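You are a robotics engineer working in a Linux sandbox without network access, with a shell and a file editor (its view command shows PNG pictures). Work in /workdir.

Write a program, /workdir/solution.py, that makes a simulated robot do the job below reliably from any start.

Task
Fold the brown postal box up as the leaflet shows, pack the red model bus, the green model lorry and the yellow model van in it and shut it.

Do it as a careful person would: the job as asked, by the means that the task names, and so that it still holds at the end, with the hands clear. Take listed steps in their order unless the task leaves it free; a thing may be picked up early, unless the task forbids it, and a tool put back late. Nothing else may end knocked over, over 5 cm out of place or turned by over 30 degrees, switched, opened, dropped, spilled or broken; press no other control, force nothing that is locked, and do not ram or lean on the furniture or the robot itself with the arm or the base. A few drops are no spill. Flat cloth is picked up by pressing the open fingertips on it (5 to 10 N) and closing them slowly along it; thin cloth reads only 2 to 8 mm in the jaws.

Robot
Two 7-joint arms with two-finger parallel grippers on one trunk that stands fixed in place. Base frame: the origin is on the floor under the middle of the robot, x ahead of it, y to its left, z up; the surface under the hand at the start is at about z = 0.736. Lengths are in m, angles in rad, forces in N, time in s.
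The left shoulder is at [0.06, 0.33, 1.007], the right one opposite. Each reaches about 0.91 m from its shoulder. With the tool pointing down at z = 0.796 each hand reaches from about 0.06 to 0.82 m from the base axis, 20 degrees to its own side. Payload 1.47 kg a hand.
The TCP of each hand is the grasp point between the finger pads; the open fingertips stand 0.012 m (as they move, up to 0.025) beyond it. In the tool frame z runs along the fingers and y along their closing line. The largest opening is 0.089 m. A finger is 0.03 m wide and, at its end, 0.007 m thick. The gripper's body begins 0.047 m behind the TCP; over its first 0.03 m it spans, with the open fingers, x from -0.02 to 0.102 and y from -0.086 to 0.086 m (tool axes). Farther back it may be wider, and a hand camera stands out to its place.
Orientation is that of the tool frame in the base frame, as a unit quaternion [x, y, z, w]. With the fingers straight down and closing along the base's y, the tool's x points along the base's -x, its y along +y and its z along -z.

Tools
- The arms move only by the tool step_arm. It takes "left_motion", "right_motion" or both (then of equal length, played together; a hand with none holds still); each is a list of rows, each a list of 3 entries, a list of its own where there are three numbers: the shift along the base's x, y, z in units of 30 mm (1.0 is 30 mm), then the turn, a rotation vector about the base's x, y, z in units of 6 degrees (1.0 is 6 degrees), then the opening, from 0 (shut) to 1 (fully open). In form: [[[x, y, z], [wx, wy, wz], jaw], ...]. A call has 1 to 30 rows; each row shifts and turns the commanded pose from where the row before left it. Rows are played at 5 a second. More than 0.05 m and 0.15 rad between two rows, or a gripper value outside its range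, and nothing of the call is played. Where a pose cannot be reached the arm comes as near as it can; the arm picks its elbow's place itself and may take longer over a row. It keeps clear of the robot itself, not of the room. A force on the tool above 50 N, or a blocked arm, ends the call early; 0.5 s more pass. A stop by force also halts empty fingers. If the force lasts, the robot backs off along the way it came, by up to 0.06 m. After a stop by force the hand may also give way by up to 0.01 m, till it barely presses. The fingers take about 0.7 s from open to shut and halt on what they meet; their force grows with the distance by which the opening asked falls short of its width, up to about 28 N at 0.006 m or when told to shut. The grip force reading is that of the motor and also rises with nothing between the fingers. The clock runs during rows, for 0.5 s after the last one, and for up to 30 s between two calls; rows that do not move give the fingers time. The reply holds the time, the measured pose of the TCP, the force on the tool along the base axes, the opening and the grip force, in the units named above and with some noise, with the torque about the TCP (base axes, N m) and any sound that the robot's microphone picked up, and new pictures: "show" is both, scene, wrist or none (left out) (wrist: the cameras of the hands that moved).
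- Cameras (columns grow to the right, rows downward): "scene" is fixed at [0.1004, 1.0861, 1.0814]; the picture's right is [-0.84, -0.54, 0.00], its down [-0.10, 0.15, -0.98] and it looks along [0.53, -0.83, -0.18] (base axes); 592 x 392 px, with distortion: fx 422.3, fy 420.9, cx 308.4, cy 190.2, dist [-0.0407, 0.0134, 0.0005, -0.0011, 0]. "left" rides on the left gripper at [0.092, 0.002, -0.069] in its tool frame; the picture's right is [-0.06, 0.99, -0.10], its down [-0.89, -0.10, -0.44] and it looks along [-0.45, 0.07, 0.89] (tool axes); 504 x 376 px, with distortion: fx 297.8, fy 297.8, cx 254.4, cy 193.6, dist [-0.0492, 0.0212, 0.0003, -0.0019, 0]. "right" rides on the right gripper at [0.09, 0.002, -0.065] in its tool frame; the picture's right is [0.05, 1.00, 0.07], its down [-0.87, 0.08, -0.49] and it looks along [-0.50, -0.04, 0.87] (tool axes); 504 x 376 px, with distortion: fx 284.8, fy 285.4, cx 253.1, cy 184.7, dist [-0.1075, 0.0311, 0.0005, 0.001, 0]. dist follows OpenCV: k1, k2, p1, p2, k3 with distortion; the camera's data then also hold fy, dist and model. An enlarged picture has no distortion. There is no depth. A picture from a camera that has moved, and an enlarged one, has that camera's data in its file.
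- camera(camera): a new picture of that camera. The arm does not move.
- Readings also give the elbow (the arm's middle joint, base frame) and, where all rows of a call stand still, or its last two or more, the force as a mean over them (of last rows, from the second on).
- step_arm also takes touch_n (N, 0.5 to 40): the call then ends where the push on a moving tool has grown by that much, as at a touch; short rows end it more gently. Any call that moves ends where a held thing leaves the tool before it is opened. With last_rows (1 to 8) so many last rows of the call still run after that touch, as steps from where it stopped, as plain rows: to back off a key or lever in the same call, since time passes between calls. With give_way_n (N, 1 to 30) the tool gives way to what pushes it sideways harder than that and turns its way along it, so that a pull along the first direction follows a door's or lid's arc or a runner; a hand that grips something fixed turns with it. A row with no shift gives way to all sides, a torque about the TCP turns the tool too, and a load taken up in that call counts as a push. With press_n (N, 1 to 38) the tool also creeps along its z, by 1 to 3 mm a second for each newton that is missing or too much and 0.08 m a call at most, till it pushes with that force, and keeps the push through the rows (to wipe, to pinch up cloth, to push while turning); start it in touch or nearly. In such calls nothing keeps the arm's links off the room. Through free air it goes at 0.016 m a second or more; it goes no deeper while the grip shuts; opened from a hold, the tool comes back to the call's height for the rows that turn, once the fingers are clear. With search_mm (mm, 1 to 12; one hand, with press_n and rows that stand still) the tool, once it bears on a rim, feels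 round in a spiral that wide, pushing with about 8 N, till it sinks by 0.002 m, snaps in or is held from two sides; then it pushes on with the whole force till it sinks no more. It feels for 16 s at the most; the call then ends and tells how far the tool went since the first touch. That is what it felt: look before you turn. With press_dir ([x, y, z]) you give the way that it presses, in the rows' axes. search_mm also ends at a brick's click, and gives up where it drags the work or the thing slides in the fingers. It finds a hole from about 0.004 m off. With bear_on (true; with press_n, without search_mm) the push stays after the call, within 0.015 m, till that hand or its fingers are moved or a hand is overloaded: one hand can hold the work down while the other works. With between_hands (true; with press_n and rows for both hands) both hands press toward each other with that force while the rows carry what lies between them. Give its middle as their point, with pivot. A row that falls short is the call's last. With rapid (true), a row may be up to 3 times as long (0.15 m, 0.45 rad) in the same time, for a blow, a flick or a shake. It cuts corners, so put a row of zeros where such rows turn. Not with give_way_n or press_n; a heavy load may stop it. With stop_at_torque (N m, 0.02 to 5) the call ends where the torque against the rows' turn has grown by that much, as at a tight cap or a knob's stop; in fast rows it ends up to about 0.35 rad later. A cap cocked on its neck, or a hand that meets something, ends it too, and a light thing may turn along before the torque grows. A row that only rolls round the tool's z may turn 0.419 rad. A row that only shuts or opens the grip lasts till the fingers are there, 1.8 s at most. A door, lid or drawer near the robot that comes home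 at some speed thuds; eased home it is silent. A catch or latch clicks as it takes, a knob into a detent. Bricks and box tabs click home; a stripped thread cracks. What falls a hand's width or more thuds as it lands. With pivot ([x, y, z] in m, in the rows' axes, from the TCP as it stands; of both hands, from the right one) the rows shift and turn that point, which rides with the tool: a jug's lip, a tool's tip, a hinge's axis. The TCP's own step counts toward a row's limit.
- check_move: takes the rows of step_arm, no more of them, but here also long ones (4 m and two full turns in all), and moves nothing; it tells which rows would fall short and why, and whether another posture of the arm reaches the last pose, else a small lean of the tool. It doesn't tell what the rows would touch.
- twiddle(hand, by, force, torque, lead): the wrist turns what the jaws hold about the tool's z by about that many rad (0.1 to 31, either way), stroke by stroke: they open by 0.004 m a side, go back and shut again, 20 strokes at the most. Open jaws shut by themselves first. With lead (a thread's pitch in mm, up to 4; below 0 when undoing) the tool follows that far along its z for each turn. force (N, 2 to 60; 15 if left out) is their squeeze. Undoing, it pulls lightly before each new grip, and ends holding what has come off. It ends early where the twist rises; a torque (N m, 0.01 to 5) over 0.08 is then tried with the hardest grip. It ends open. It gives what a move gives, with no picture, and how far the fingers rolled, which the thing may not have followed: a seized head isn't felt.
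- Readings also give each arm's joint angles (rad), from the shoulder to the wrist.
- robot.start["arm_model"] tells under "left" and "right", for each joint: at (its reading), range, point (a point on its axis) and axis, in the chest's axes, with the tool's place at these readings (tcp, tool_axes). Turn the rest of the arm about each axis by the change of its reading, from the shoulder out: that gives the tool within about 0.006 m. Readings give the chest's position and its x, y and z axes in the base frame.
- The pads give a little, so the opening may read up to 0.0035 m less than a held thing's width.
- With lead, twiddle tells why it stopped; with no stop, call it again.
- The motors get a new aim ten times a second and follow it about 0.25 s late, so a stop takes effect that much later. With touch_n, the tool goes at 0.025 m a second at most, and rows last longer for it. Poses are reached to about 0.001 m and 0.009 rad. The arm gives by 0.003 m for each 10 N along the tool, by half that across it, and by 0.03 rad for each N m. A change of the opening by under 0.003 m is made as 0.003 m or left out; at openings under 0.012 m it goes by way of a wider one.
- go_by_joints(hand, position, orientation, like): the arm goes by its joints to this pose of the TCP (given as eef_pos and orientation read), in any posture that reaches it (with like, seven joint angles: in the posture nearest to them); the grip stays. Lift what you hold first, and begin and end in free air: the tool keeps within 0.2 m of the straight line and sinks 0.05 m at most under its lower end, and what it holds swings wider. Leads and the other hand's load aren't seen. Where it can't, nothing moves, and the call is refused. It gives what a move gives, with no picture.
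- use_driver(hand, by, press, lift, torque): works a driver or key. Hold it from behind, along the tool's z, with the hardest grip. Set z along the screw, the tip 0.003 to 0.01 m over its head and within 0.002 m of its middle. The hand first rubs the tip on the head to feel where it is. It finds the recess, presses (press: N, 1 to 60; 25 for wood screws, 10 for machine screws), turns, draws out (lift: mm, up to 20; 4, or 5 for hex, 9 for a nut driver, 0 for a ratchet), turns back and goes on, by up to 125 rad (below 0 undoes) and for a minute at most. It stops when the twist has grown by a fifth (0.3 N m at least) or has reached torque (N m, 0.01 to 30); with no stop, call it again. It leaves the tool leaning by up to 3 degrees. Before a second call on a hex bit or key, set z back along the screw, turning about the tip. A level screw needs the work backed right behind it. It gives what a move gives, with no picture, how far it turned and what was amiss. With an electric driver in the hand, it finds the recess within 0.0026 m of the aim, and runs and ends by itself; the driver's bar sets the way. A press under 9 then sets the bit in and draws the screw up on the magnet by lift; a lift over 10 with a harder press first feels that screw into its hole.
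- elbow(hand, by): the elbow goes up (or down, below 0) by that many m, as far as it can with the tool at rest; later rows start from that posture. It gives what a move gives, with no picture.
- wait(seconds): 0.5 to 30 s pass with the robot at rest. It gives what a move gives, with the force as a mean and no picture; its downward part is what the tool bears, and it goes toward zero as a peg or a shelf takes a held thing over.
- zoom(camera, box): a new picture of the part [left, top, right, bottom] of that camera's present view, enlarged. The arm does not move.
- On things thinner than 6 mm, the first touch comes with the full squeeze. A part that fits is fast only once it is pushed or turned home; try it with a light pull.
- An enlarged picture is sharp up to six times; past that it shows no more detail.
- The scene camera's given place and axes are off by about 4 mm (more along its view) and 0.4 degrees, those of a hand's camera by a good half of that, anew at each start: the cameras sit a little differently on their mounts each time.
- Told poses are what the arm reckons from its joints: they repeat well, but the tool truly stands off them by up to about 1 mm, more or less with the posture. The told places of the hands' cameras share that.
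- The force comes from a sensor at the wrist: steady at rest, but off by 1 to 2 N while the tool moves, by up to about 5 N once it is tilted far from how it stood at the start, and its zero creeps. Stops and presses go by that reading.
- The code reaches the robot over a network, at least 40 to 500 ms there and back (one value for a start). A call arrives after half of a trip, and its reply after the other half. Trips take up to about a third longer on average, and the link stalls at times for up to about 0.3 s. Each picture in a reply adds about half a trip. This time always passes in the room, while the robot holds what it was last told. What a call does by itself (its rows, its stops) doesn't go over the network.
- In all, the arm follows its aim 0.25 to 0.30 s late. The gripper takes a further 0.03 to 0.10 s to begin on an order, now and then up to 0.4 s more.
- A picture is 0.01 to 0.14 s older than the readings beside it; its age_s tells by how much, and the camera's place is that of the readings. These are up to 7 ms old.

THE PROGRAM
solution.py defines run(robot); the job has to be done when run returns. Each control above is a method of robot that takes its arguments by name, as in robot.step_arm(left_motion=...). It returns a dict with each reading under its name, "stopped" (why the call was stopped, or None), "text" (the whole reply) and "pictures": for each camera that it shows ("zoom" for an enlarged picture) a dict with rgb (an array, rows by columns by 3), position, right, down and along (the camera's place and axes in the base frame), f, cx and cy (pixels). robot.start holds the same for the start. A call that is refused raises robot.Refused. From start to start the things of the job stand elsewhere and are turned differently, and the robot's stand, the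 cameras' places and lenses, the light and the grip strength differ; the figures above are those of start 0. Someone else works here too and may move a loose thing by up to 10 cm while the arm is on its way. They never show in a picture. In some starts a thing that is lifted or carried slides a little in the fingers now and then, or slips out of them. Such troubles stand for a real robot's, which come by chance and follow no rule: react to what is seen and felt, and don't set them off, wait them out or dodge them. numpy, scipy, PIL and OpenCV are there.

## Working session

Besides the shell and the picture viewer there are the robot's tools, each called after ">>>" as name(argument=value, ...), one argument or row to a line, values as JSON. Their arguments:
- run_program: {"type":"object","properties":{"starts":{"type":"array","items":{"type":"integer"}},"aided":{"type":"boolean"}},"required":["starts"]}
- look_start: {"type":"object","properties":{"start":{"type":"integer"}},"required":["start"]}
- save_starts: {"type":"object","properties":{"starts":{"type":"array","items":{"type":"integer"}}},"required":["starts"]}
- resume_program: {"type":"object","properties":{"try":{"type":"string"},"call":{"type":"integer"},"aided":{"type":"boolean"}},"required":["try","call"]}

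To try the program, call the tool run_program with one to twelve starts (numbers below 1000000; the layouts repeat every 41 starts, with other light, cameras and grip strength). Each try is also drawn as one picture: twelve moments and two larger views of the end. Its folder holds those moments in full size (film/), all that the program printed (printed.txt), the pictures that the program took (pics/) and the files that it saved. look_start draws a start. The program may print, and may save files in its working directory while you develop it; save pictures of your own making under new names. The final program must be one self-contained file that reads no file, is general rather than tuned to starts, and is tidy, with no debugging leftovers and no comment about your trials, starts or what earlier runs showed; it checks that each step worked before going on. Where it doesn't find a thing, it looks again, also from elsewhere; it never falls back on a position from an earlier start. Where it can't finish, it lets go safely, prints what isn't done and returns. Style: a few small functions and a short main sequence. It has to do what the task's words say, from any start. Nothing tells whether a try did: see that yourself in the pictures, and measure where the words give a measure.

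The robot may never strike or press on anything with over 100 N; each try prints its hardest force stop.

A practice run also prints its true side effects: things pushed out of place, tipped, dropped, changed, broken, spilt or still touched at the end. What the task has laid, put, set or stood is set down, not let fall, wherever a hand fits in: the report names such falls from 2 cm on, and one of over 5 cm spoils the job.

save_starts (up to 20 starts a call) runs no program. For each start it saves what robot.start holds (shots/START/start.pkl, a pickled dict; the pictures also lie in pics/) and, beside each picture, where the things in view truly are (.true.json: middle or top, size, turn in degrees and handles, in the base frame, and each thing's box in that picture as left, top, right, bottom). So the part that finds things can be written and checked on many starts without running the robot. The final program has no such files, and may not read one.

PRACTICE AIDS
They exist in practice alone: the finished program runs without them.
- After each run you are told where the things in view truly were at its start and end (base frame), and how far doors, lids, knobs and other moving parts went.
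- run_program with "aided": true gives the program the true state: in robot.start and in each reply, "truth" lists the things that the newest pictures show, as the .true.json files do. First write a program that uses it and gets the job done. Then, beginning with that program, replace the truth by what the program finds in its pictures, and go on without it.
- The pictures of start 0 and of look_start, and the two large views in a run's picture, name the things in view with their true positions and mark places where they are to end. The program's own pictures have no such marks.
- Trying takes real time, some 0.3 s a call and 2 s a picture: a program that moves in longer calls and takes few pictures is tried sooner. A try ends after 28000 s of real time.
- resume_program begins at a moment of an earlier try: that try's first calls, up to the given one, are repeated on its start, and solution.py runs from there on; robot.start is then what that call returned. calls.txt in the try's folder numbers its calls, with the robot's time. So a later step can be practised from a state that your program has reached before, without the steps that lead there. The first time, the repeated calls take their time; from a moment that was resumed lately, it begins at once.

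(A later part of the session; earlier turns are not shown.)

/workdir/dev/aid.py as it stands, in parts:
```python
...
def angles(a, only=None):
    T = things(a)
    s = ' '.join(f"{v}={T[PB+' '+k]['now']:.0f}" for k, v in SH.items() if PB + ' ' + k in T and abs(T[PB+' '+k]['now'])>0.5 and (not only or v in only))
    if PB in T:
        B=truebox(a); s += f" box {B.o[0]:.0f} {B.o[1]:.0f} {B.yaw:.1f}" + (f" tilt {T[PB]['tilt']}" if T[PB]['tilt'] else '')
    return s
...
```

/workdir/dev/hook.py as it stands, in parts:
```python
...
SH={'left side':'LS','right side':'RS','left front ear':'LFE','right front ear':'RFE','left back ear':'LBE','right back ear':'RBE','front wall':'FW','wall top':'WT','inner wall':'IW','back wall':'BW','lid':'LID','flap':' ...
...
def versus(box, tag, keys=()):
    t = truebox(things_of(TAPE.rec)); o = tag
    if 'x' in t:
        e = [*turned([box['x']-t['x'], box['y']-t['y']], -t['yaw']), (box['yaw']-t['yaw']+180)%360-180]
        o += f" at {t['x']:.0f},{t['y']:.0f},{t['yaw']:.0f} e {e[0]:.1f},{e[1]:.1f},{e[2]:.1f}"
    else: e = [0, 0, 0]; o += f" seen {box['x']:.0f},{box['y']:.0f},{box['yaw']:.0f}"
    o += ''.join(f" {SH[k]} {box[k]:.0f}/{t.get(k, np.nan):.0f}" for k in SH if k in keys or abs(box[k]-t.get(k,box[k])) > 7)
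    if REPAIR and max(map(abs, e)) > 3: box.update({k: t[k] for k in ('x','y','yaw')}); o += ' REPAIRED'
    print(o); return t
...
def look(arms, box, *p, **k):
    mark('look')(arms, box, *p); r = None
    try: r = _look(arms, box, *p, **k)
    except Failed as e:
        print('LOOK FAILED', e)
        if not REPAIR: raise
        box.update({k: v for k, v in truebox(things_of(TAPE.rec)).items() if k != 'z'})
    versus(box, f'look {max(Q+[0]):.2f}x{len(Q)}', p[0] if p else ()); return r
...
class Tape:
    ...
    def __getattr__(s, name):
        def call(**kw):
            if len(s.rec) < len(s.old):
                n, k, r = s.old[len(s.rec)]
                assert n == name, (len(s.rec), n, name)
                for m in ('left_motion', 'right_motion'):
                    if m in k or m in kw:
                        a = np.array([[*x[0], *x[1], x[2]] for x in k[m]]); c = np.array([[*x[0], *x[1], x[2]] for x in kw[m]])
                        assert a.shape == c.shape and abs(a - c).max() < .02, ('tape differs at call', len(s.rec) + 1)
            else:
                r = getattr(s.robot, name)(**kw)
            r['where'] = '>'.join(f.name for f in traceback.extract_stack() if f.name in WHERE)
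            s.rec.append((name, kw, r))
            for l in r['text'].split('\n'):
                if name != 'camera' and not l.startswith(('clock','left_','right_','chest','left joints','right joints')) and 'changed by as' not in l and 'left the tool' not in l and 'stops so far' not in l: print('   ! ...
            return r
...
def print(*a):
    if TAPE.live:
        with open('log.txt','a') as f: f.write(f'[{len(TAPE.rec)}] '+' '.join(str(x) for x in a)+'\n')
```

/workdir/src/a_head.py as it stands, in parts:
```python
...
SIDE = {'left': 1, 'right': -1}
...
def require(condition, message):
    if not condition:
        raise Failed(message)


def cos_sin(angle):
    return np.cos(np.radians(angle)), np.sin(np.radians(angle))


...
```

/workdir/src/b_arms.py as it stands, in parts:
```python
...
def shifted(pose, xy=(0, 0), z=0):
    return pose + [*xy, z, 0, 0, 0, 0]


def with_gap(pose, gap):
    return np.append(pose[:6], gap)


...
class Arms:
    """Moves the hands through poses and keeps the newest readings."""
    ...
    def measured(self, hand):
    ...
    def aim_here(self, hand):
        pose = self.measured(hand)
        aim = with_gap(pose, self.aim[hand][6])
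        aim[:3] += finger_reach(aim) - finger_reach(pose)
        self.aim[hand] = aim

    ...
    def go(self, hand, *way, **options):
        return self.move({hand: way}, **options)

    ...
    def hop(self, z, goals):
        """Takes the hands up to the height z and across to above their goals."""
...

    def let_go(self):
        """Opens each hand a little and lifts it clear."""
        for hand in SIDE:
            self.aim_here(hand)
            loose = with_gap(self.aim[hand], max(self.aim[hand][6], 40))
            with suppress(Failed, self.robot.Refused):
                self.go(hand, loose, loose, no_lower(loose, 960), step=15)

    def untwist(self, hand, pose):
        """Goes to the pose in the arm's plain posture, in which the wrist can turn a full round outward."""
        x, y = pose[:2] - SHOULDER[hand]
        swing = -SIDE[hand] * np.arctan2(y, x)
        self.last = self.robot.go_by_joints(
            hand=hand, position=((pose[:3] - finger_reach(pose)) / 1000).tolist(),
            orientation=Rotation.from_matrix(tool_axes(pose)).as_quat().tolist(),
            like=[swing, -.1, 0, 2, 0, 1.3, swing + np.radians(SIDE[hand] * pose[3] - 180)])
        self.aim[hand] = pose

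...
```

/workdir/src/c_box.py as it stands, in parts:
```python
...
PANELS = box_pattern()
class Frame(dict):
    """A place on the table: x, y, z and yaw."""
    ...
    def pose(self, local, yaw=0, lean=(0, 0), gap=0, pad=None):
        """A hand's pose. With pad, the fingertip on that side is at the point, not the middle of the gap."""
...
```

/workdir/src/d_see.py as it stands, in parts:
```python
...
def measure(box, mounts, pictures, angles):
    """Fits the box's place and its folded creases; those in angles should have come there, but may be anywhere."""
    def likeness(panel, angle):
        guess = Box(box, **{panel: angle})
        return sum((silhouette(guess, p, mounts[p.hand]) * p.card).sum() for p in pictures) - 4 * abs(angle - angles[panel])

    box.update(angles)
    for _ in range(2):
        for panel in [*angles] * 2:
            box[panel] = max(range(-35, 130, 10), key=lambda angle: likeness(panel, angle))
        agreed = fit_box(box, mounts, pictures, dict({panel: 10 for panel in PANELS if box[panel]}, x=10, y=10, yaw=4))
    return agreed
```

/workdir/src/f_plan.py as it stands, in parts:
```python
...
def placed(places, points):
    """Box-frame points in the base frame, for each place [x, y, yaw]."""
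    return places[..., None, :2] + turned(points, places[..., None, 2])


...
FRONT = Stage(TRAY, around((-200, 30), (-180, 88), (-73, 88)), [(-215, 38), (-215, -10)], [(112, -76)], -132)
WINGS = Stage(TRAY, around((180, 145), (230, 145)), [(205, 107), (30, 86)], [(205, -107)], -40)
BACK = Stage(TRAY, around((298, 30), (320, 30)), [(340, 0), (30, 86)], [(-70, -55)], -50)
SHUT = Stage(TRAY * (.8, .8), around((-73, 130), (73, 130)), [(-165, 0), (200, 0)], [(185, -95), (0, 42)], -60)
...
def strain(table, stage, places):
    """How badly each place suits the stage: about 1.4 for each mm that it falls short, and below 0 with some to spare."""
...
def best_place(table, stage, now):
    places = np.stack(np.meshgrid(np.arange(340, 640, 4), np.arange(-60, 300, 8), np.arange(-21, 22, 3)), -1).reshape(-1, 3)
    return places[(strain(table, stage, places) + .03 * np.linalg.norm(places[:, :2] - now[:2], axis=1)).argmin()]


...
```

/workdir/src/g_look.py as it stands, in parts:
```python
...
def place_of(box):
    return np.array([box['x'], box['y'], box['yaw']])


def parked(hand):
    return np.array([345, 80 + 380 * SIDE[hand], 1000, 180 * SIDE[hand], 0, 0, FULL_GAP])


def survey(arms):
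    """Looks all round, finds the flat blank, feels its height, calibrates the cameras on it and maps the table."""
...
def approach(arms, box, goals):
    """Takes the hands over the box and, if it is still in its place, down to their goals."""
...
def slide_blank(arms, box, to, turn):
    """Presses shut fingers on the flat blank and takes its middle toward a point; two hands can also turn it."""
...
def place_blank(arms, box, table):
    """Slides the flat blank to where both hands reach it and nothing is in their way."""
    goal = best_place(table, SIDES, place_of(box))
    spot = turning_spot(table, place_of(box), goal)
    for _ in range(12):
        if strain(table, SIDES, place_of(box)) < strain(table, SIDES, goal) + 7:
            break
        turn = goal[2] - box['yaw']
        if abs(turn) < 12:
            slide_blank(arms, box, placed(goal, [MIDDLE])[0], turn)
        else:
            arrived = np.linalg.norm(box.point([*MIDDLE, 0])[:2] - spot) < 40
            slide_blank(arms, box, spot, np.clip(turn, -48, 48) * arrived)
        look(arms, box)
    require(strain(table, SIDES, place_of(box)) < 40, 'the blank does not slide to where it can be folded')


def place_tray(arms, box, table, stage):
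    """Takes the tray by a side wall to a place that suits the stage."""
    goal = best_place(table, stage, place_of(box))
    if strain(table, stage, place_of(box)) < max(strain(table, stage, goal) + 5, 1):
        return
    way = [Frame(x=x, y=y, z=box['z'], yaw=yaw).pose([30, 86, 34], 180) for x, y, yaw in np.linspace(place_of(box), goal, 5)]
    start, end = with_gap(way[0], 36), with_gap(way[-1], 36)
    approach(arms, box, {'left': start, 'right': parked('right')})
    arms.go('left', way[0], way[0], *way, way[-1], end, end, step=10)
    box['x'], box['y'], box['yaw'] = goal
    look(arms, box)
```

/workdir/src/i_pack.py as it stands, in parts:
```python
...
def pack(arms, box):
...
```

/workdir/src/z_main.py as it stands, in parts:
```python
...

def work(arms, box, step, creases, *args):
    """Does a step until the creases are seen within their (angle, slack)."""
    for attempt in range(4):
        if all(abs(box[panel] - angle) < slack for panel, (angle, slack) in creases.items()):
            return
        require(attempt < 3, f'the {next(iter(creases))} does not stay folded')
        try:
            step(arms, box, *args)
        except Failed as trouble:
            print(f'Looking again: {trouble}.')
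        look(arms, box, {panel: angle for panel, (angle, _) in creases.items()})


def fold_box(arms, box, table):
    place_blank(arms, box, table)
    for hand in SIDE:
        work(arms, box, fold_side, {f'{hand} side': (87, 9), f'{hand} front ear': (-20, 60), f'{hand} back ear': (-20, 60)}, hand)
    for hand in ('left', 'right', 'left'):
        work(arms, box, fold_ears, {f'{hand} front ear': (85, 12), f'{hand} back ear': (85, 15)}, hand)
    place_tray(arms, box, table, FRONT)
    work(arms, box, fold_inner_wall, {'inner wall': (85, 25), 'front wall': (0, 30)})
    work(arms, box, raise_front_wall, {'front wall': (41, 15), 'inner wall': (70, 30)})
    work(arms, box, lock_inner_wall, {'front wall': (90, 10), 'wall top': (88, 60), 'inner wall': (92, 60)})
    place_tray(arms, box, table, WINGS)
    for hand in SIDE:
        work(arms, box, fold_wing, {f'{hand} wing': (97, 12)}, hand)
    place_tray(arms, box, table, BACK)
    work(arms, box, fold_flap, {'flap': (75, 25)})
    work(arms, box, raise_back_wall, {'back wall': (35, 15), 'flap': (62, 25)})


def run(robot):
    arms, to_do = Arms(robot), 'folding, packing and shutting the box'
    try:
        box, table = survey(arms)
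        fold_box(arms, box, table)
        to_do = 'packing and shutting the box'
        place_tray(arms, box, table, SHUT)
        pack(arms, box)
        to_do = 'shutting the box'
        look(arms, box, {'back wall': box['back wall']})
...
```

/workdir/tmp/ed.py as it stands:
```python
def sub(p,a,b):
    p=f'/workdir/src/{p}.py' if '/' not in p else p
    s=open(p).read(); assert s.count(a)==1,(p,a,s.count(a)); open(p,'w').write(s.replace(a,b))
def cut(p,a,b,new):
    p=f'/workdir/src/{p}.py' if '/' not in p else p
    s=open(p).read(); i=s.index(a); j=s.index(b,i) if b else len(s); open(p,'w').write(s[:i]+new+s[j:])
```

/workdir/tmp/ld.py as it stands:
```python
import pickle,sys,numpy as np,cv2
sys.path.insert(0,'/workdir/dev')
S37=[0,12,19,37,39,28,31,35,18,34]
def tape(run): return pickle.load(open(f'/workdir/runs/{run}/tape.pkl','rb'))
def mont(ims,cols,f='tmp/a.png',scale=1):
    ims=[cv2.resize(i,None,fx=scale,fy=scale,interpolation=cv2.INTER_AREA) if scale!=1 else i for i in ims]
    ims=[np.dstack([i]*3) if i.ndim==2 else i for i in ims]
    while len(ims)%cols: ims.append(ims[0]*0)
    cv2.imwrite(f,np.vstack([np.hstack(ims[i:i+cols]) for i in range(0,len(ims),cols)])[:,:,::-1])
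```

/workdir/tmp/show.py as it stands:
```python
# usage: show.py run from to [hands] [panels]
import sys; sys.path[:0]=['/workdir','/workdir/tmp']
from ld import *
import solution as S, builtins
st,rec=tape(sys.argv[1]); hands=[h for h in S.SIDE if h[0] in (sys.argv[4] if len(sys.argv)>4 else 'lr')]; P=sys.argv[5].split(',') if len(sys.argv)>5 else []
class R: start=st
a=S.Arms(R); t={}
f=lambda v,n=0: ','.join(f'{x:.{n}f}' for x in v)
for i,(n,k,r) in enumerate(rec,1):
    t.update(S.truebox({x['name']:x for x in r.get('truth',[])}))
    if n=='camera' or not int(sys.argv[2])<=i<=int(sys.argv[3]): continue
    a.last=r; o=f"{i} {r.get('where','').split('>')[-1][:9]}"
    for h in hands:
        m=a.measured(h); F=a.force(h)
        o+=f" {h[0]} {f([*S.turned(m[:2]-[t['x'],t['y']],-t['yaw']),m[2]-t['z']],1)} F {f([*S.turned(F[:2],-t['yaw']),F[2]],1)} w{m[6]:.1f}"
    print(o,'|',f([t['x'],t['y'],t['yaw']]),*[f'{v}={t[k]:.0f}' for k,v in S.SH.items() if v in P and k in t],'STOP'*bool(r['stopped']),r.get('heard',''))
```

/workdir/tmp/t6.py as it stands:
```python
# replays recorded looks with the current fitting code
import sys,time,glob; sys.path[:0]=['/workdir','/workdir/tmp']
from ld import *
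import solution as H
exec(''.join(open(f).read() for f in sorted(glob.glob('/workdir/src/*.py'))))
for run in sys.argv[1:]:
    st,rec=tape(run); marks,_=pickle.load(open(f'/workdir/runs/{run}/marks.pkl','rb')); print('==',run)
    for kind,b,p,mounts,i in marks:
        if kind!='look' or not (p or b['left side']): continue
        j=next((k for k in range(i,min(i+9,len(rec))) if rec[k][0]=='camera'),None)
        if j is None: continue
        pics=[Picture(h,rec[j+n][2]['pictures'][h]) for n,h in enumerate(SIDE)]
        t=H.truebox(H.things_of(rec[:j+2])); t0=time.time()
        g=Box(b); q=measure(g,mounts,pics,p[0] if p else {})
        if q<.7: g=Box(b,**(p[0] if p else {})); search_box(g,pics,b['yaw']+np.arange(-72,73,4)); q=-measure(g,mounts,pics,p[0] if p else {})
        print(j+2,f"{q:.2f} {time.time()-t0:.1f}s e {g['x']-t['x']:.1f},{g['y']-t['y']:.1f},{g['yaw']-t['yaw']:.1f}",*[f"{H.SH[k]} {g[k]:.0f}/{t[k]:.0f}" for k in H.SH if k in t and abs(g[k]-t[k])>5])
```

>>> run_program(
  starts=[4,19,12],
  aided=true,
)

```text
start 4: the program ran to its end; ended at 548 s after 237 calls; force stops 0; side effects: none; picture: runs/043_start4/film.png
truly, at the start (base frame, m): brown postal box middle [0.47, 0.114, 0.745], turned -87.0 degrees; red model bus middle [0.377, -0.203, 0.763], turned 48.0 degrees; brown postal box inside top [0.471, 0.114, 0.747], turned -87.0 degrees; green model lorry middle [0.431, -0.237, 0.764], turned -119.0 degrees; yellow model van middle [0.509, -0.253, 0.763], turned -168.0 degrees; model board middle [0.449, -0.241, 0.748], turned 50.0 degrees; brown postal box front wall middle [0.373, 0.109, 0.745], turned to -0.0 degrees (shut 90.0, open 0.0); brown postal box wall top middle [0.344, 0.108, 0.745],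 turned to -0.0 degrees (shut 90.0, open 0.0); brown postal box inner wall middle [0.315, 0.107, 0.745], turned to -0.0 degrees (shut 90.0, open 0.0); brown postal box right front ear middle [0.377, -0.002, 0.745], turned to -0.0 degrees (shut 90.0, open 0.0); brown postal box right side middle [0.475, 0.002, 0.745], turned to -0.0 degrees (shut 90.0, open 0.0); brown postal box left front ear middle [0.367, 0.221, 0.745], turned to -0.0 degrees (shut 90.0, open 0.0); brown postal box left side middle [0.465, 0.226, 0.745], turned to -0.0 degrees (shut 90.0, open 0.0); brown postal box right back ear middle [0.571, 0.006, 0.745], turned to 0.0 degrees (shut 90.0, open 0.0); brown postal box back wall middle [0.567, 0.118, 0.745], turned to -0.0 degrees (shut 90.0, open 0.0); brown postal box left back ear middle [0.561, 0.23, 0.745], turned to 0.0 degrees (shut 90.0, open 0.0)
truly, at the end (base frame, m): brown postal box middle [0.504, 0.125, 0.745], turned -87.0 degrees; red model bus middle [0.377, -0.203, 0.763], turned 48.0 degrees; brown postal box inside top [0.505, 0.125, 0.747], turned -87.0 degrees; green model lorry middle [0.431, -0.237, 0.764], turned -119.0 degrees; yellow model van middle [0.509, -0.253, 0.763], turned -168.0 degrees; brown postal box left side middle [0.499, 0.211, 0.771], turned to 89.2 degrees (shut 90.0, open 0.0); brown postal box right side middle [0.508, 0.038, 0.771], turned to 89.2 degrees (shut 90.0, open 0.0); brown postal box left back ear middle [0.571, 0.187, 0.771], turned to 84.0 degrees (shut 90.0, open 0.0); brown postal box right back ear middle [0.578, 0.07, 0.771], turned to 83.6 degrees (shut 90.0, open 0.0); brown postal box wall top middle [0.435, 0.121, 0.796], turned to 88.0 degrees (shut 90.0, open 0.0); brown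 postal box inner wall middle [0.439, 0.121, 0.771], turned to 91.2 degrees (shut 90.0, open 0.0); brown postal box front wall middle [0.432, 0.121, 0.771], turned to 89.4 degrees (shut 90.0, open 0.0); brown postal box back wall middle [0.601, 0.13, 0.745], turned to -0.0 degrees (shut 90.0, open 0.0); brown postal box left lid wing middle [0.69, 0.237, 0.745], turned to 0.0 degrees (shut 90.0, open 0.0); brown postal box right lid wing middle [0.701, 0.034, 0.745], turned to 0.0 degrees (shut 90.0, open 0.0); brown postal box lid middle [0.693, 0.135, 0.745], turned to 0.0 degrees (shut 90.0, open 0.0)
truly, parts that move: brown postal box front wall turns from 90 (shut) to 0 (open) degrees: -0 at the start, -0 to 90.6 on the way, 89.4 at the end; brown postal box wall top turns from 90 (shut) to 0 (open) degrees: -0 at the start, -0.4 to 89.4 on the way, 88 at the end; brown postal box inner wall turns from 90 (shut) to 0 (open) degrees: -0 at the start, -0 to 142.3 on the way, 91.2 at the end; brown postal box right front ear turns from 90 (shut) to 0 (open) degrees: -0 at the start, -39.5 to 158.9 on the way, 89.6 at the end; brown postal box right side turns from 90 (shut) to 0 (open) degrees: -0 at the start, -0 to 149.6 on the way, 89.2 at the end; brown postal box left front ear turns from 90 (shut) to 0 (open) degrees: -0 at the start, -47.1 to 158.9 on the way, 89.6 at the end; brown postal box left side turns from 90 (shut) to 0 (open) degrees: -0 at the start, -0 to 151.5 on the way, 89.2 at the end; brown postal box right back ear turns from 90 (shut) to 0 (open) degrees: 0 at the start, -39.5 to 159.6 on the way, 83.6 at the end

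start 19: the program ran to its end; ended at 309 s after 131 calls; force stops 1, the hardest at 50 N; side effects: none; picture: runs/043_start19/film.png
truly, at the start (base frame, m): brown postal box middle [0.401, 0.238, 0.742], turned 6.0 degrees; red model bus middle [0.47, -0.027, 0.761], turned -117.0 degrees; brown postal box inside top [0.401, 0.24, 0.743], turned 6.0 degrees; green model lorry middle [0.355, -0.016, 0.76], turned -119.0 degrees; yellow model van middle [0.395, -0.044, 0.761], turned -137.0 degrees; model board middle [0.4, -0.031, 0.745], turned -98.0 degrees; brown postal box front wall middle [0.412, 0.142, 0.742], turned to -0.0 degrees (shut 90.0, open 0.0); brown postal box back wall middle [0.39, 0.335, 0.742], turned to -0.0 degrees (shut 90.0, open 0.0); brown postal box left side middle [0.289, 0.226, 0.742], turned to -0.0 degrees (shut 90.0, open 0.0); brown postal box right side middle [0.512, 0.251, 0.742], turned to -0.0 degrees (shut 90.0, open 0.0); brown postal box wall top middle [0.415, 0.113, 0.742], turned to -0.0 degrees (shut 90.0, open 0.0); brown postal box left front ear middle [0.301, 0.129, 0.742], turned to -0.0 degrees (shut 90.0, open 0.0); brown postal box right front ear middle [0.523, 0.154, 0.742], turned to -0.0 degrees (shut 90.0, open 0.0); brown postal box left back ear middle [0.279, 0.322, 0.742], turned to 0.0 degrees (shut 90.0, open 0.0); brown postal box inner wall middle [0.418, 0.085, 0.742], turned to -0.0 degrees (shut 90.0, open 0.0); brown postal box right back ear middle [0.501, 0.347, 0.742], turned to 0.0 degrees (shut 90.0, open 0.0)
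truly, at the end (base frame, m): brown postal box middle [0.377, 0.277, 0.742], turned -111.0 degrees; red model bus middle [0.47, -0.027, 0.761], turned -117.0 degrees; brown postal box inside top [0.379, 0.276, 0.743], turned -111.0 degrees; green model lorry middle [0.355, -0.016, 0.76], turned -119.0 degrees; yellow model van middle [0.395, -0.044, 0.761], turned -137.0 degrees; brown postal box left side middle [0.409, 0.36, 0.767], turned to 85.2 degrees (shut 90.0, open 0.0); brown postal box left back ear middle [0.466, 0.307, 0.77], turned to 83.7 degrees (shut 90.0, open 0.0); brown postal box left front ear middle [0.332, 0.359, 0.77], turned to 83.6 degrees (shut 90.0, open 0.0); brown postal box right back ear middle [0.422, 0.195, 0.769], turned to 82.9 degrees (shut 90.0, open 0.0); brown postal box back wall middle [0.468, 0.242, 0.742], turned to -0.0 degrees (shut 90.0, open 0.0); brown postal box right front ear middle [0.289, 0.248, 0.769], turned to 82.8 degrees (shut 90.0, open 0.0); brown postal box right side middle [0.345, 0.195, 0.768], turned to 86.8 degrees (shut 90.0, open 0.0); brown postal box front wall middle [0.287, 0.312, 0.742], turned to 0.0 degrees (shut 90.0, open 0.0); brown postal box left lid wing middle [0.593, 0.301, 0.742], turned to 0.1 degrees (shut 90.0, open 0.0); brown postal box wall top middle [0.26, 0.323, 0.742], turned to -0.0 degrees (shut 90.0, open 0.0); brown postal box lid middle [0.553, 0.208, 0.742], turned to 0.0 degrees (shut 90.0, open 0.0)
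truly, parts that move: brown postal box front wall turns from 90 (shut) to 0 (open) degrees: -0 at the start, -0 to -0 on the way, 0 at the end; brown postal box back wall turns from 90 (shut) to 0 (open) degrees: -0 at the start, -0 to -0 on the way, -0 at the end; brown postal box left side turns from 90 (shut) to 0 (open) degrees: -0 at the start, -0 to 146.6 on the way, 85.2 at the end; brown postal box right side turns from 90 (shut) to 0 (open) degrees: -0 at the start, -0 to 152.7 on the way, 86.8 at the end; brown postal box wall top turns from 90 (shut) to 0 (open) degrees: -0 at the start, -0 to -0 on the way, -0 at the end; brown postal box left front ear turns from 90 (shut) to 0 (open) degrees: -0 at the start, -27.9 to 159.7 on the way, 83.6 at the end; brown postal box right front ear turns from 90 (shut) to 0 (open) degrees: -0 at the start, -51.3 to 158.4 on the way, 82.8 at the end; brown postal box left back ear turns from 90 (shut) to 0 (open) degrees: 0 at the start, -27.9 to 159.6 on the way, 83.7 at the end

start 12: the program ran to its end; ended at 1013 s after 370 calls; force stops 0; side effects: none; picture: runs/043_start12/film.png
truly, at the start (base frame, m): brown postal box middle [0.572, 0.149, 0.747], turned -91.0 degrees; red model bus middle [0.661, -0.153, 0.765], turned -123.0 degrees; brown postal box inside top [0.573, 0.149, 0.748], turned -91.0 degrees; green model lorry middle [0.547, -0.069, 0.764], turned -135.0 degrees; yellow model van middle [0.622, -0.097, 0.765], turned -63.0 degrees; light tent light switch middle [0.532, -0.418, 0.849], turned to -10.0 degrees (shut -10.0, open 10.0); model board middle [0.607, -0.118, 0.75], turned 53.0 degrees; brown postal box wall top middle [0.446, 0.151, 0.747],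 turned to -0.0 degrees (shut 90.0, open 0.0); brown postal box inner wall middle [0.417, 0.151, 0.747], turned to -0.0 degrees (shut 90.0, open 0.0); brown postal box front wall middle [0.474, 0.15, 0.747], turned to -0.0 degrees (shut 90.0, open 0.0); brown postal box left front ear middle [0.476, 0.262, 0.747], turned to -0.0 degrees (shut 90.0, open 0.0); brown postal box right front ear middle [0.473, 0.038, 0.747], turned to -0.0 degrees (shut 90.0, open 0.0); brown postal box left side middle [0.573, 0.261, 0.747], turned to -0.0 degrees (shut 90.0, open 0.0); brown postal box right side middle [0.57, 0.037, 0.747], turned to -0.0 degrees (shut 90.0, open 0.0); brown postal box back wall middle [0.669, 0.148, 0.747], turned to -0.0 degrees (shut 90.0, open 0.0); brown postal box left back ear middle [0.67, 0.26, 0.747], turned to 0.0 degrees (shut 90.0, open 0.0)
truly, at the end (base frame, m): brown postal box right lid wing middle [0.444, 0.039, 0.777], turned to 96.1 degrees (shut 90.0, open 0.0); brown postal box right side middle [0.44, 0.032, 0.772], turned to 89.6 degrees (shut 90.0, open 0.0); brown postal box left lid wing middle [0.428, 0.198, 0.777], turned to 97.7 degrees (shut 90.0, open 0.0); brown postal box lid middle [0.438, 0.119, 0.796], turned to 94.0 degrees (shut 90.0, open 0.0); brown postal box left side middle [0.423, 0.205, 0.772], turned to 89.6 degrees (shut 90.0, open 0.0); brown postal box wall top middle [0.363, 0.112, 0.798], turned to 86.6 degrees (shut 90.0, open 0.0); brown postal box back wall middle [0.504, 0.126, 0.772], turned to 87.7 degrees (shut 90.0, open 0.0); brown postal box lid flap middle [0.372, 0.112, 0.773], turned to 85.8 degrees (shut 90.0, open 0.0); brown postal box inner wall middle [0.367, 0.112, 0.773],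 turned to 92.6 degrees (shut 90.0, open 0.0); brown postal box front wall middle [0.36, 0.111, 0.772], turned to 89.4 degrees (shut 90.0, open 0.0); model board middle [0.608, -0.118, 0.75], turned 53.0 degrees
truly, parts that move: light tent light switch turns from -10 (shut) to 10 (open) degrees: -10 at the start, -10 to -10 on the way, -10 at the end; brown postal box wall top turns from 90 (shut) to 0 (open) degrees: -0 at the start, -0.6 to 87.7 on the way, 86.6 at the end; brown postal box inner wall turns from 90 (shut) to 0 (open) degrees: -0 at the start, -0.3 to 145.2 on the way, 92.6 at the end; brown postal box front wall turns from 90 (shut) to 0 (open) degrees: -0 at the start, -0 to 90.6 on the way, 89.4 at the end; brown postal box left front ear turns from 90 (shut) to 0 (open) degrees: -0 at the start, -27.9 to 158.4 on the way, 89.6 at the end; brown postal box right front ear turns from 90 (shut) to 0 (open) degrees: -0 at the start, -39.5 to 158 on the way, 89.6 at the end; brown postal box left side turns from 90 (shut) to 0 (open) degrees: -0 at the start, -0 to 146.9 on the way, 89.6 at the end; brown postal box right side turns from 90 (shut) to 0 (open) degrees: -0 at the start, -0 to 149.6 on the way, 89.6 at the end
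```

```bash
cd /workdir && cat > lg2 <<'E'
#!/bin/bash
# lg2 run [skip-regex]
for d in runs/$1_start*; do echo == $d; grep -v "${2:-^$}" $d/log.txt | cut -c1-${W:-190}; done; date
E
chmod +x lg2; ./lg2 043 slide
```

```text
== runs/043_start12
[18] survey 1.00 dz 0.2 edge 364 at [571. 149.  -1.]
[18] goal [504 180   0] strain 25.0 -6.0
[27] look 1.00x2 at 512,177,0 e -0.8,0.5,-0.0
[45] look 0.99x2 at 512,178,0 e -0.9,0.2,0.1 LS 82/86 LFE -12/-12 LBE -11/-12
[64] look 0.98x2 at 514,178,0 e -1.2,0.4,0.2 RS 85/87 RFE -19/-18 RBE -18/-18
[84] look 0.99x2 at 514,179,0 e -1.1,0.1,0.1 LFE 84/83 LBE 82/84
[104] look 0.98x2 at 515,179,0 e -0.7,0.7,-0.0 RFE 81/83 RBE 82/85
[104] goal [524 124   0] strain 12.0 -6.0
[112] look 0.97x2 at 524,122,0 e -1.2,0.4,-0.1
[123]   ajar 15.8
[132] look 0.98x2 at 519,121,-0 e -0.4,-0.1,0.1 FW 0/1 IW 83/85
[147] look 0.96x2 at 519,121,-1 e -0.1,-0.1,0.3 FW 34/42 IW 64/66
[163]    ! fold_box>work>lock_inner_wall heard: click, click
[169] look 0.98x2 at 520,122,-1 e -0.2,0.5,0.1 LFE 81/90 RFE 81/90 FW 87/89 WT 140/87 IW 62/92
[169] goal [448 124   0] strain 59.0 -6.0
[177] look 0.98x2 at 448,123,0 e -0.1,-0.2,0.0 LFE 79/90 RFE 79/90 WT 172/87 IW 17/92
[196] look 0.99x2 at 448,123,-0 e 0.3,-0.1,0.0 LFE 79/90 RFE 79/90 WT 173/87 IW 16/92 LW 93/98
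[215] look 0.97x2 at 448,122,0 e 0.2,0.3,0.1 LFE 80/90 RFE 79/90 WT 174/87 IW 16/92 RW 94/96
[215] goal [432 132  21] strain 73.0 2.0
[223] look 0.97x2 at 433,130,22 e 0.2,-0.3,-0.1 LFE 79/90 RFE 80/90 WT 193/87 IW -10/92
[234]   ajar 12.7
[242] look 0.97x2 at 432,131,22 e -0.8,0.6,-0.1 LFE 80/90 RFE 80/90 WT 193/87 IW -11/92 FL 74/nan
[247]   glance 0.59 at 432,131,22 e -0.9,0.5,-0.1 LFE 80/90 RFE 80/90 WT 193/87 IW -11/92
[259] look 0.97x2 at 432,131,22 e -0.2,-0.3,0.3 RFE 78/90 WT 194/87 IW -13/92 BW 34/nan FL 50/55
[259] goal [452 132   0] strain 40.0 -6.0
[267] look 0.93x2 at 454,129,0 e 0.9,-0.1,0.3 LFE 79/90 RFE 79/90 WT 209/87 RW 89/96
[279]   set van [([8.0, -42.0, 13.0, -0.0], 0)]
[291]   set lorry [([3.0, -0.0, 13.0, 1.0], 0)]
[307]   set bus [([0.0, 42.0, 13.0, -0.0], 0)]
[310] look 0.96x2 at 454,129,0 e 0.9,0.2,-0.0 LFE 79/90 RFE 78/90 WT 209/87 BW 34/nan RW 87/96
[330] look 0.97x2 at 448,128,0 e -1.7,0.8,0.2 LFE 80/90 RFE 80/90 WT 206/87 IW -23/93 BW 85/88 LID 94/92 FL 51/88 RW 87/96
[350] look 0.93x2 at 439,123,3 e 1.0,0.3,0.1 LFE 76/90 RFE 76/90 WT 203/87 IW -17/93 BW 88/88 LID 94/94 FL 46/86 RW 87/96
[354]   glance 0.46 at 439,123,3 e 1.0,0.3,0.1 LFE 76/90 RFE 76/90 WT 203/87 IW -17/93 FL 46/86 RW 87/96
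[370] look 0.94x2 at 431,118,6 e 1.9,0.9,0.2 LFE 75/90 RFE 73/90 WT 191/87 IW -5/93 BW 89/88 LID 94/94 FL 85/86 RW 87/96
[370] end 1011.9 {'LS': 90, 'RS': 90, 'LFE': 90, 'RFE': 90, 'LBE': 90, 'RBE': 90, 'FW': 89, 'WT': 87, 'IW': 93, 'BW': 88, 'LID': 94, 'FL': 86, 'LW': 98, 'RW': 96, 'x': 431, 'y': 118, 'yaw': 
== runs/043_start19
[18] survey 1.00 dz 0.2 edge 200 at [401. 238.  97.]
[18] goal [372 276 -21] strain 325.0 14.0
[28] look 1.00x4 at 383,278,65 e -0.3,0.2,0.0
[36] look 1.00x4 at 356,310,25 e 0.0,0.1,-0.1
[44] look 1.00x4 at 350,347,-14 e -0.3,0.0,-0.0
[52] look 1.00x4 at 375,276,-21 e -0.6,0.5,-0.1
[70] look 0.99x2 at 376,276,-22 e -0.3,0.1,0.1 LS 80/85 LFE -11/-12 LBE -11/-12
[88] look 0.98x2 at 377,276,-22 e -0.3,0.6,0.0 RS 85/88 RFE -23/-25 RBE -24/-25
[108] look 0.98x2 at 377,278,-21 e -0.1,0.2,0.0 LFE 84/84 LBE 86/84
[128] look 0.99x2 at 377,277,-21 e -0.2,0.4,-0.1 RFE 85/83 RBE 80/83
[128] goal [512 140 -12] strain 203.0 -2.0
[129]    ! fold_box>place_tray>approach stopped in row 15 (right hand): the force on the tool passed its limit at 50 N (the readings are from after the stop); the commanded pose is now the m
[129] Not done: folding, packing and shutting the box, because stopped in row 15 (right hand): the force on the tool passed its limit at 50 N (the readings are from after the stop); the comm
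[131] end 308.9 {'LS': 85, 'RS': 87, 'LFE': 84, 'RFE': 83, 'LBE': 84, 'RBE': 83, 'FW': 0, 'WT': 0, 'BW': 0, 'LID': 0, 'LW': 0, 'x': 377, 'y': 277, 'yaw': -21, 'z': 740}
== runs/043_start4
[18] survey 1.00 dz 0.5 edge 290 at [468. 113.   2.]
[18] goal [468 108   0] strain -2.0 -6.0
[38] look 0.99x2 at 471,113,2 e -1.7,-0.4,0.1 LS 84/88 LFE -21/-22 LBE -23/-22
[57] look 0.97x2 at 471,114,3 e -1.2,0.2,-0.1 RS 83/87 RFE -17/-18 RBE -16/-18
[77] look 0.98x2 at 472,114,3 e -1.5,-0.2,-0.0 LFE 80/83 LBE 81/84
[97] look 0.99x2 at 472,113,3 e -1.2,-0.2,0.0 RFE 85/84 RBE 85/84
[97] goal [492 108   0] strain 6.0 -6.0
[105] look 0.98x2 at 493,109,0 e -1.6,-0.3,-0.0
[115]   ajar 11.3
[124] look 0.99x2 at 494,109,-0 e -0.8,-0.5,-0.1 FW 1/0 IW 81/83
[140] look 0.99x2 at 494,109,-0 e -1.0,-0.2,-0.1 FW 42/41 IW 63/65
[157]    ! fold_box>work>lock_inner_wall heard: click, click
[162] look 0.98x2 at 496,110,0 e -1.1,0.1,-0.2 LFE 82/90 FW 122/89 WT 116/86 IW 96/93
[193] Looking again: the tabs do not click home.
[198] look 0.95x2 at 499,118,2 e -0.8,0.4,-0.2 LFE 81/90 RFE 81/90 FW 111/89 WT 124/88 IW 84/91
[230] Looking again: the tabs do not click home.
[235] look 0.97x2 at 504,125,3 e -1.1,-0.3,0.1 LFE 81/90 RFE 82/90 FW 117/89 WT 124/88 IW 84/91
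[235] Not done: folding, packing and shutting the box, because the front wall does not stay folded.
[237] end 548.3 {'LS': 89, 'RS': 89, 'LFE': 90, 'RFE': 90, 'LBE': 84, 'RBE': 84, 'FW': 89, 'WT': 88, 'IW': 91, 'BW': 0, 'LW': 0, 'x': 504, 'y': 125, 'yaw': 3, 'z': 744}
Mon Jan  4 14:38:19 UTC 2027
```

```bash
cd /workdir && grep "^\[129\]" runs/043_start19/log.txt | head -1 | cut -c150-500; python3 - <<'E'
import sys; sys.path[:0]=['/workdir/tmp']
from ld import *
st,rec=tape('043_start19'); r=rec[128][2]
for k in ('right_eef_pos','right_orientation','right_ft_force','right_joint angles','right_elbow','left_eef_pos','left_ft_force'): print(k,r[k])
print(len(rec[128][1]['right_motion']), rec[125][2]['right_eef_pos'])
E
ls runs/043_start19/film | head -20
```

```text
he stop); the commanded pose is now the m
right_eef_pos [0.347, -0.2967, 1.0125]
right_orientation [0.71, -0.705, -0.001, -0.003]
right_ft_force [0.0, 0.1, -0.4]
right_joint angles [0.698, -0.749, -0.442, 2.477, -0.298, 1.367, 1.99]
right_elbow [-0.052, -0.4529, 1.254]
left_eef_pos [0.4368, 0.3462, 0.8617]
left_ft_force [0.3, -0.1, -0.3]
28 [0.4198, 0.0298, 0.9928]
00_0s.png
01_27s.png
02_57s.png
03_69s.png
04_92s.png
05_120s.png
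06_142s.png
07_169s.png
08_204s.png
09_231s.png
10_277s.png
11_309s.png
```

View /workdir/runs/043_start19/film.png

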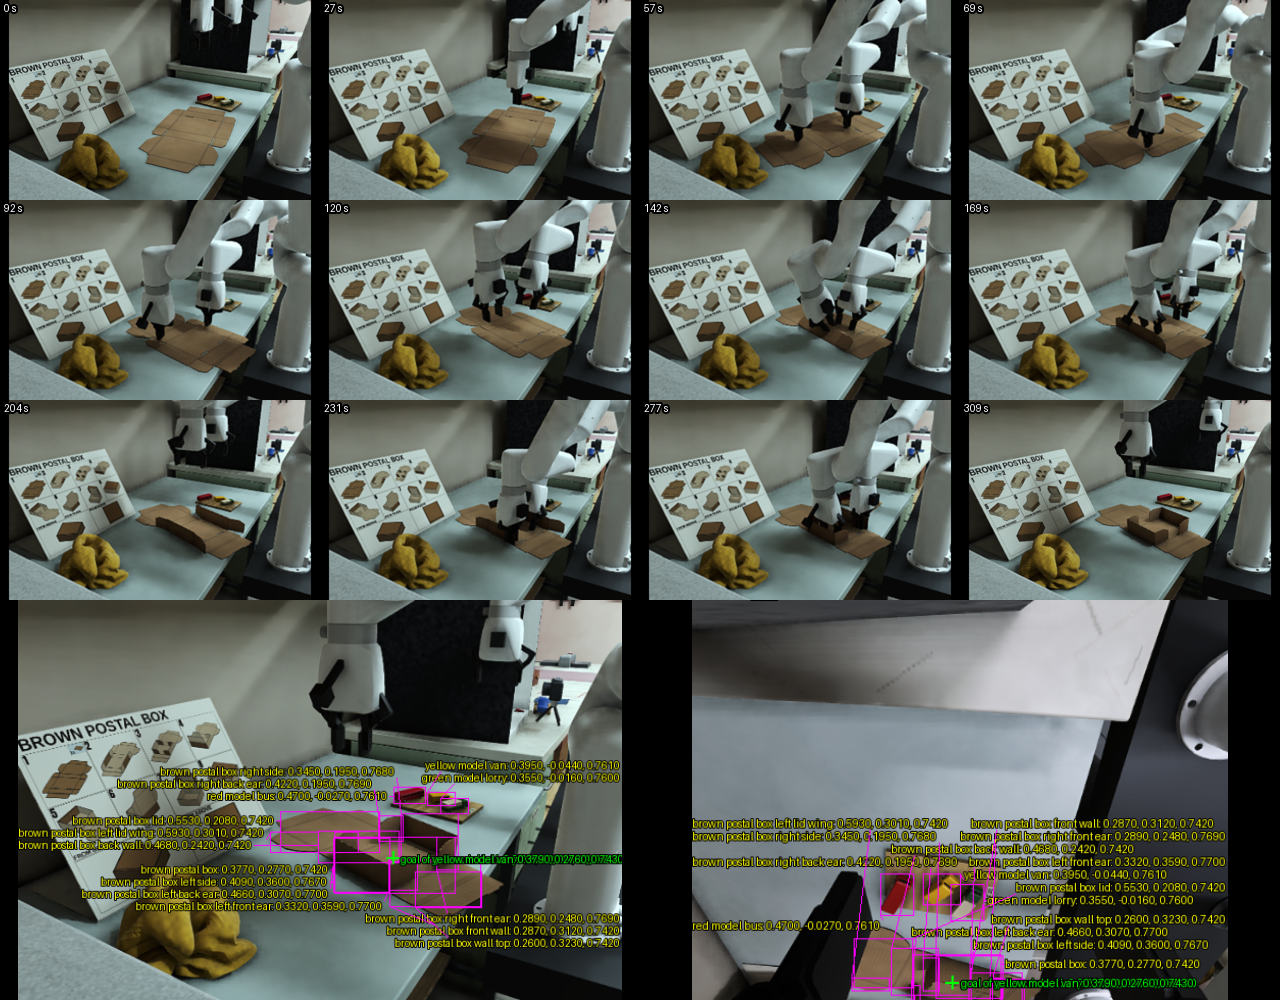

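```bash
cd /workdir && python3 tmp/show.py 043_start12 311 328 lr BW,LID,FL,LW,RW | cut -c1-200; python3 tmp/show.py 043_start12 268 279 r | cut -c1-120; python3 - <<'E'
import sys; sys.path[:0]=['/workdir/tmp']
from ed import *
sub('d_see',"dict({panel: 10 for panel in PANELS if box[panel]}, x=10","dict(dict.fromkeys(angles, 10), x=10")
sub('d_see',"Fits the box's place and its folded creases; those in angles should have come there, but may be anywhere.","Fits the box's place and the creases that should have come to these angles, but may be anywhere.")
sub('d_see',"range(-35, 130, 10)","range(-35, 100, 10)")
sub('a_head','''def cos_sin(''','''def attempt(step, arms, *args):
    """Does a step and tells whether it ran through; if not, the hands let go of what they hold."""
    try:
        step(arms, *args)
        return True
    except Failed as trouble:
        print(f'A step was broken off: {trouble}.')
        arms.loosen()
        return False


def cos_sin(''')
cut('b_arms','    def let_go(','    def untwist(','''    def loosen(self):
        """Lowers what a hand grips until it is borne, and opens that hand."""
        for hand in set(SIDE) - self.pressing:
            if self.measured(hand)[6] > self.aim[hand][6] + 1.5:
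                with suppress(Failed):
                    self.go(hand, shifted(self.aim[hand], z=-120), step=4, touch_n=3)
                self.go(hand, *[with_gap(self.aim[hand], self.measured(hand)[6] + 16)] * 2)

    def withdraw(self):
        with suppress(Failed, self.robot.Refused):
            for hand in SIDE:
                self.aim_here(hand)
            self.loosen()
            self.hop(900, dict(self.aim))

''')
sub('g_look',"np.array([345, 80 + 380 * SIDE[hand], 1000,","np.array([360, 115 + 345 * SIDE[hand], 1000,")
sub('g_look',"slide_blank(arms, box, placed(goal","attempt(slide_blank, arms, box, placed(goal")
sub('g_look',"    slide_blank(arms, box, spot,","    attempt(slide_blank, arms, box, spot,")
cut('g_look','def place_tray(',None,'''def drag_tray(arms, box, goal):
    way = [Frame(x=x, y=y, z=box['z'], yaw=yaw).pose([30, 86, 34], 180) for x, y, yaw in np.linspace(place_of(box), goal, 5)]
    start, end = with_gap(way[0], 36), with_gap(way[-1], 36)
    approach(arms, box, {'left': start, 'right': parked('right')})
    arms.go('left', way[0], way[0], *way, way[-1], end, end, step=10)
    box['x'], box['y'], box['yaw'] = goal


def place_tray(arms, box, table, stage):
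    """Takes the tray by a side wall to a place that suits the stage."""
    goal = best_place(table, stage, place_of(box))
    for _ in range(3):
        if strain(table, stage, place_of(box)) < max(strain(table, stage, goal) + 7, 1):
            return
        attempt(drag_tray, arms, box, goal)
        look(arms, box)


''')
cut('z_main','def work(',None,'''def work(arms, box, step, creases, *args):
    """Does a step until its creases are seen far enough round. creases gives their (usual, least) angles."""
    for tries_left in (3, 2, 1, 0):
        if all(box[panel] > least for panel, (_, least) in creases.items()):
            return
        require(tries_left, f'the {next(iter(creases))} does not stay folded')
        attempt(step, arms, box, *args)
        look(arms, box, {panel: usual for panel, (usual, _) in creases.items()})


def fold_box(arms, box, table):
    place_blank(arms, box, table)
    for hand in SIDE:
        work(arms, box, fold_side, {f'{hand} side': (85, 78), f'{hand} front ear': (-20, ANY), f'{hand} back ear': (-20, ANY)}, hand)
    for hand in SIDE:
        work(arms, box, fold_ears, {f'{hand} front ear': (85, 70), f'{hand} back ear': (85, 65)}, hand)
    place_tray(arms, box, table, FRONT)
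    work(arms, box, fold_inner_wall, {'inner wall': (85, 60), 'front wall': (0, ANY)})
    work(arms, box, raise_front_wall, {'front wall': (41, 25), 'inner wall': (65, ANY)})
    work(arms, box, lock_inner_wall, {'front wall': (90, 78), 'wall top': (87, ANY), 'inner wall': (93, ANY)})
    box.update({panel: 90 for panel in PANELS if re.search('side|front|top|inner', panel)})
    place_tray(arms, box, table, WINGS)
    for hand in SIDE:
        work(arms, box, fold_wing, {f'{hand} wing': (95, 86)}, hand)
    place_tray(arms, box, table, BACK)
    work(arms, box, fold_flap, {'flap': (75, 55)})
    work(arms, box, raise_back_wall, {'back wall': (35, 22), 'flap': (55, ANY)})


def run(robot):
    arms, to_do = Arms(robot), 'folding, packing and shutting the box'
    try:
        box, table = survey(arms)
        fold_box(arms, box, table)
        to_do = 'packing and shutting the box'
        place_tray(arms, box, table, SHUT)
        pack(arms, box)
        to_do = 'shutting the box'
        look(arms, box, {'back wall': box['back wall']})
        work(arms, box, shut, {'lid': (93, 85), 'back wall': (88, 80), 'flap': (87, ANY)})
    except (Failed, robot.Refused) as trouble:
        print(f'Not done: {to_do}, because {trouble}.')
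        arms.withdraw()
''')
sub('z_main','def work(','ANY = -180\n\n\ndef work(')
sub('/workdir/dev/hook.py',"for k in SH if k in keys or abs(box[k]-t.get(k,box[k])) > 7)","for k in SH if abs(box[k]-t.get(k,box[k])) > 7 or (k in keys and 'ear' not in k))")
sub('/workdir/dev/hook.py',"l[:150])","l[:260])")
E
./mk2 1 && echo OK
```

```text
311 approach l 205.1,0.8,186.2 F 0.2,0.3,0.0 w82.7 r -67.2,-61.6,187.2 F -0.8,0.2,0.0 w0.0 | 454,129,0 BW=34 LID=-1 FL=55 LW=98 RW=96  
314 approach l 205.0,0.8,91.4 F 0.3,0.2,-0.6 w82.7 r -67.4,-61.5,72.5 F -0.7,0.0,-0.1 w0.0 | 454,129,0 BW=34 LID=-1 FL=55 LW=98 RW=96  
315 swing_lid l 204.9,0.8,91.5 F 0.4,0.1,-0.1 w82.7 r -67.4,-61.7,56.7 F -0.8,0.5,0.0 w0.0 | 454,129,0 BW=34 LID=-1 FL=55 LW=98 RW=96  
316 swing_lid l 204.4,-0.3,91.7 F 0.5,0.3,-0.1 w82.7 r -66.1,-61.7,55.1 F -4.2,-5.3,15.0 w0.0 | 455,130,0 BW=34 LID=-1 FL=55 LW=98 RW=96  
317 swing_lid l -22.6,-0.6,146.7 F 1.7,0.3,0.6 w83.2 r -66.1,-61.5,55.1 F -3.9,-5.0,15.1 w0.0 | 455,130,0 BW=34 LID=29 FL=60 LW=98 RW=96  
318 swing_lid l -13.2,1.6,146.4 F 1.3,-0.1,0.2 w83.2 r -61.3,-106.5,61.4 F -0.8,-0.1,0.2 w0.0 | 446,128,1 BW=34 LID=25 FL=60 LW=98 RW=96  
319 swing_lid l -11.5,1.6,146.4 F 1.4,0.1,0.0 w83.2 r -51.7,-167.9,94.8 F -0.9,0.1,-0.1 w0.0 | 444,128,1 BW=90 LID=24 FL=60 LW=98 RW=96  
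320 swing_lid l -33.2,1.8,122.1 F 1.3,0.3,1.4 w83.2 r -50.3,-167.6,94.9 F -0.8,0.2,0.2 w0.0 | 444,128,1 BW=90 LID=42 FL=60 LW=98 RW=96  
321 shut l -27.7,1.9,115.4 F 0.8,0.5,1.6 w80.3 r -49.6,-168.0,94.9 F -0.6,0.4,0.2 w0.0 | 443,128,1 BW=90 LID=53 FL=60 LW=98 RW=96  
322 shut l -26.1,1.4,114.8 F 1.2,-0.1,0.9 w80.3 r 133.7,-0.3,49.0 F -1.2,0.3,0.0 w0.0 | 441,128,1 BW=90 LID=53 FL=60 LW=98 RW=96  
323 shut l -26.2,1.4,114.7 F 1.1,-0.0,0.7 w80.3 r 95.4,0.8,37.5 F -0.7,0.1,0.0 w0.0 | 441,128,1 BW=90 LID=53 FL=60 LW=98 RW=96  
324 shut l -46.2,1.2,56.9 F 1.4,0.2,1.6 w60.5 r 87.9,2.2,37.5 F -0.8,0.3,0.0 w0.0 | 449,128,0 BW=90 LID=92 FL=88 LW=98 RW=96  
325 shut l -46.4,1.2,56.6 F 0.8,0.6,0.9 w60.1 r 87.8,2.2,37.5 F -0.8,0.1,0.1 w0.0 | 449,128,0 BW=90 LID=92 FL=88 LW=98 RW=96  
326 shut l -46.1,1.0,91.5 F 0.4,0.1,-0.2 w70.0 r 88.6,2.1,37.5 F -0.3,0.3,0.0 w0.0 | 448,128,0 BW=88 LID=92 FL=88 LW=98 RW=96  
327 shut l -46.3,0.8,91.4 F 0.4,-0.0,-0.1 w70.0 r 132.4,-148.6,79.7 F -0.6,0.3,-0.3 w0.0 | 448,128,0 BW=88 LID=92 FL=88 LW=98 RW=96  
328 look l 42.9,121.2,240.7 F 0.5,-0.0,-0.2 w88.9 r 41.1,-118.3,239.1 F -0.3,0.0,-0.1 w88.9 | 448,128,0 BW=88 LID=92 FL=88 LW=98 RW=96  
268 find_mode r 15.2,-249.3,188.0 F -0.5,-0.1,-0.2 w88.9 | 454,129,0  
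270 pick r 159.0,-220.2,187.7 F -0.9,0.1,0.5 w40.5 | 454,129,-0  
271 pick r 159.0,-220.4,108.9 F -0.3,-0.3,-0.1 w40.5 | 454,129,-0  
273 pick r 166.1,-218.8,43.0 F -0.7,-0.1,-0.1 w40.5 | 454,129,-0  
274 pick r 166.0,-218.8,9.1 F -0.7,-0.1,0.4 w40.5 | 454,129,-0 STOP 
275 pick r 165.9,-219.3,77.0 F -0.6,0.1,-0.3 w26.4 | 454,129,-0  
276 set_down r 3.3,-170.7,76.7 F -0.3,-0.1,-0.7 w26.4 | 454,129,0  
277 set_down r 2.7,-42.1,34.6 F -0.5,0.3,-0.2 w26.4 | 454,129,0  
278 set_down r 1.8,-42.1,6.7 F -0.9,0.2,0.1 w26.4 | 454,129,0 STOP 
279 set_down r 2.3,-42.1,66.4 F -0.4,0.2,-0.1 w37.2 | 454,129,0  
OK
```

```bash
cd /workdir && ls runs | tail -4 && ./mk2 1 && echo OK && grep -n "def attempt\|def loosen\|def drag_tray\|^ANY\|def withdraw" solution.py
```

```text
042_start4
043_start12
043_start19
043_start4
OK
33:def attempt(step, arms, *args):
174:    def loosen(self):
182:    def withdraw(self):
613:def drag_tray(arms, box, goal):
951:ANY = -180
```

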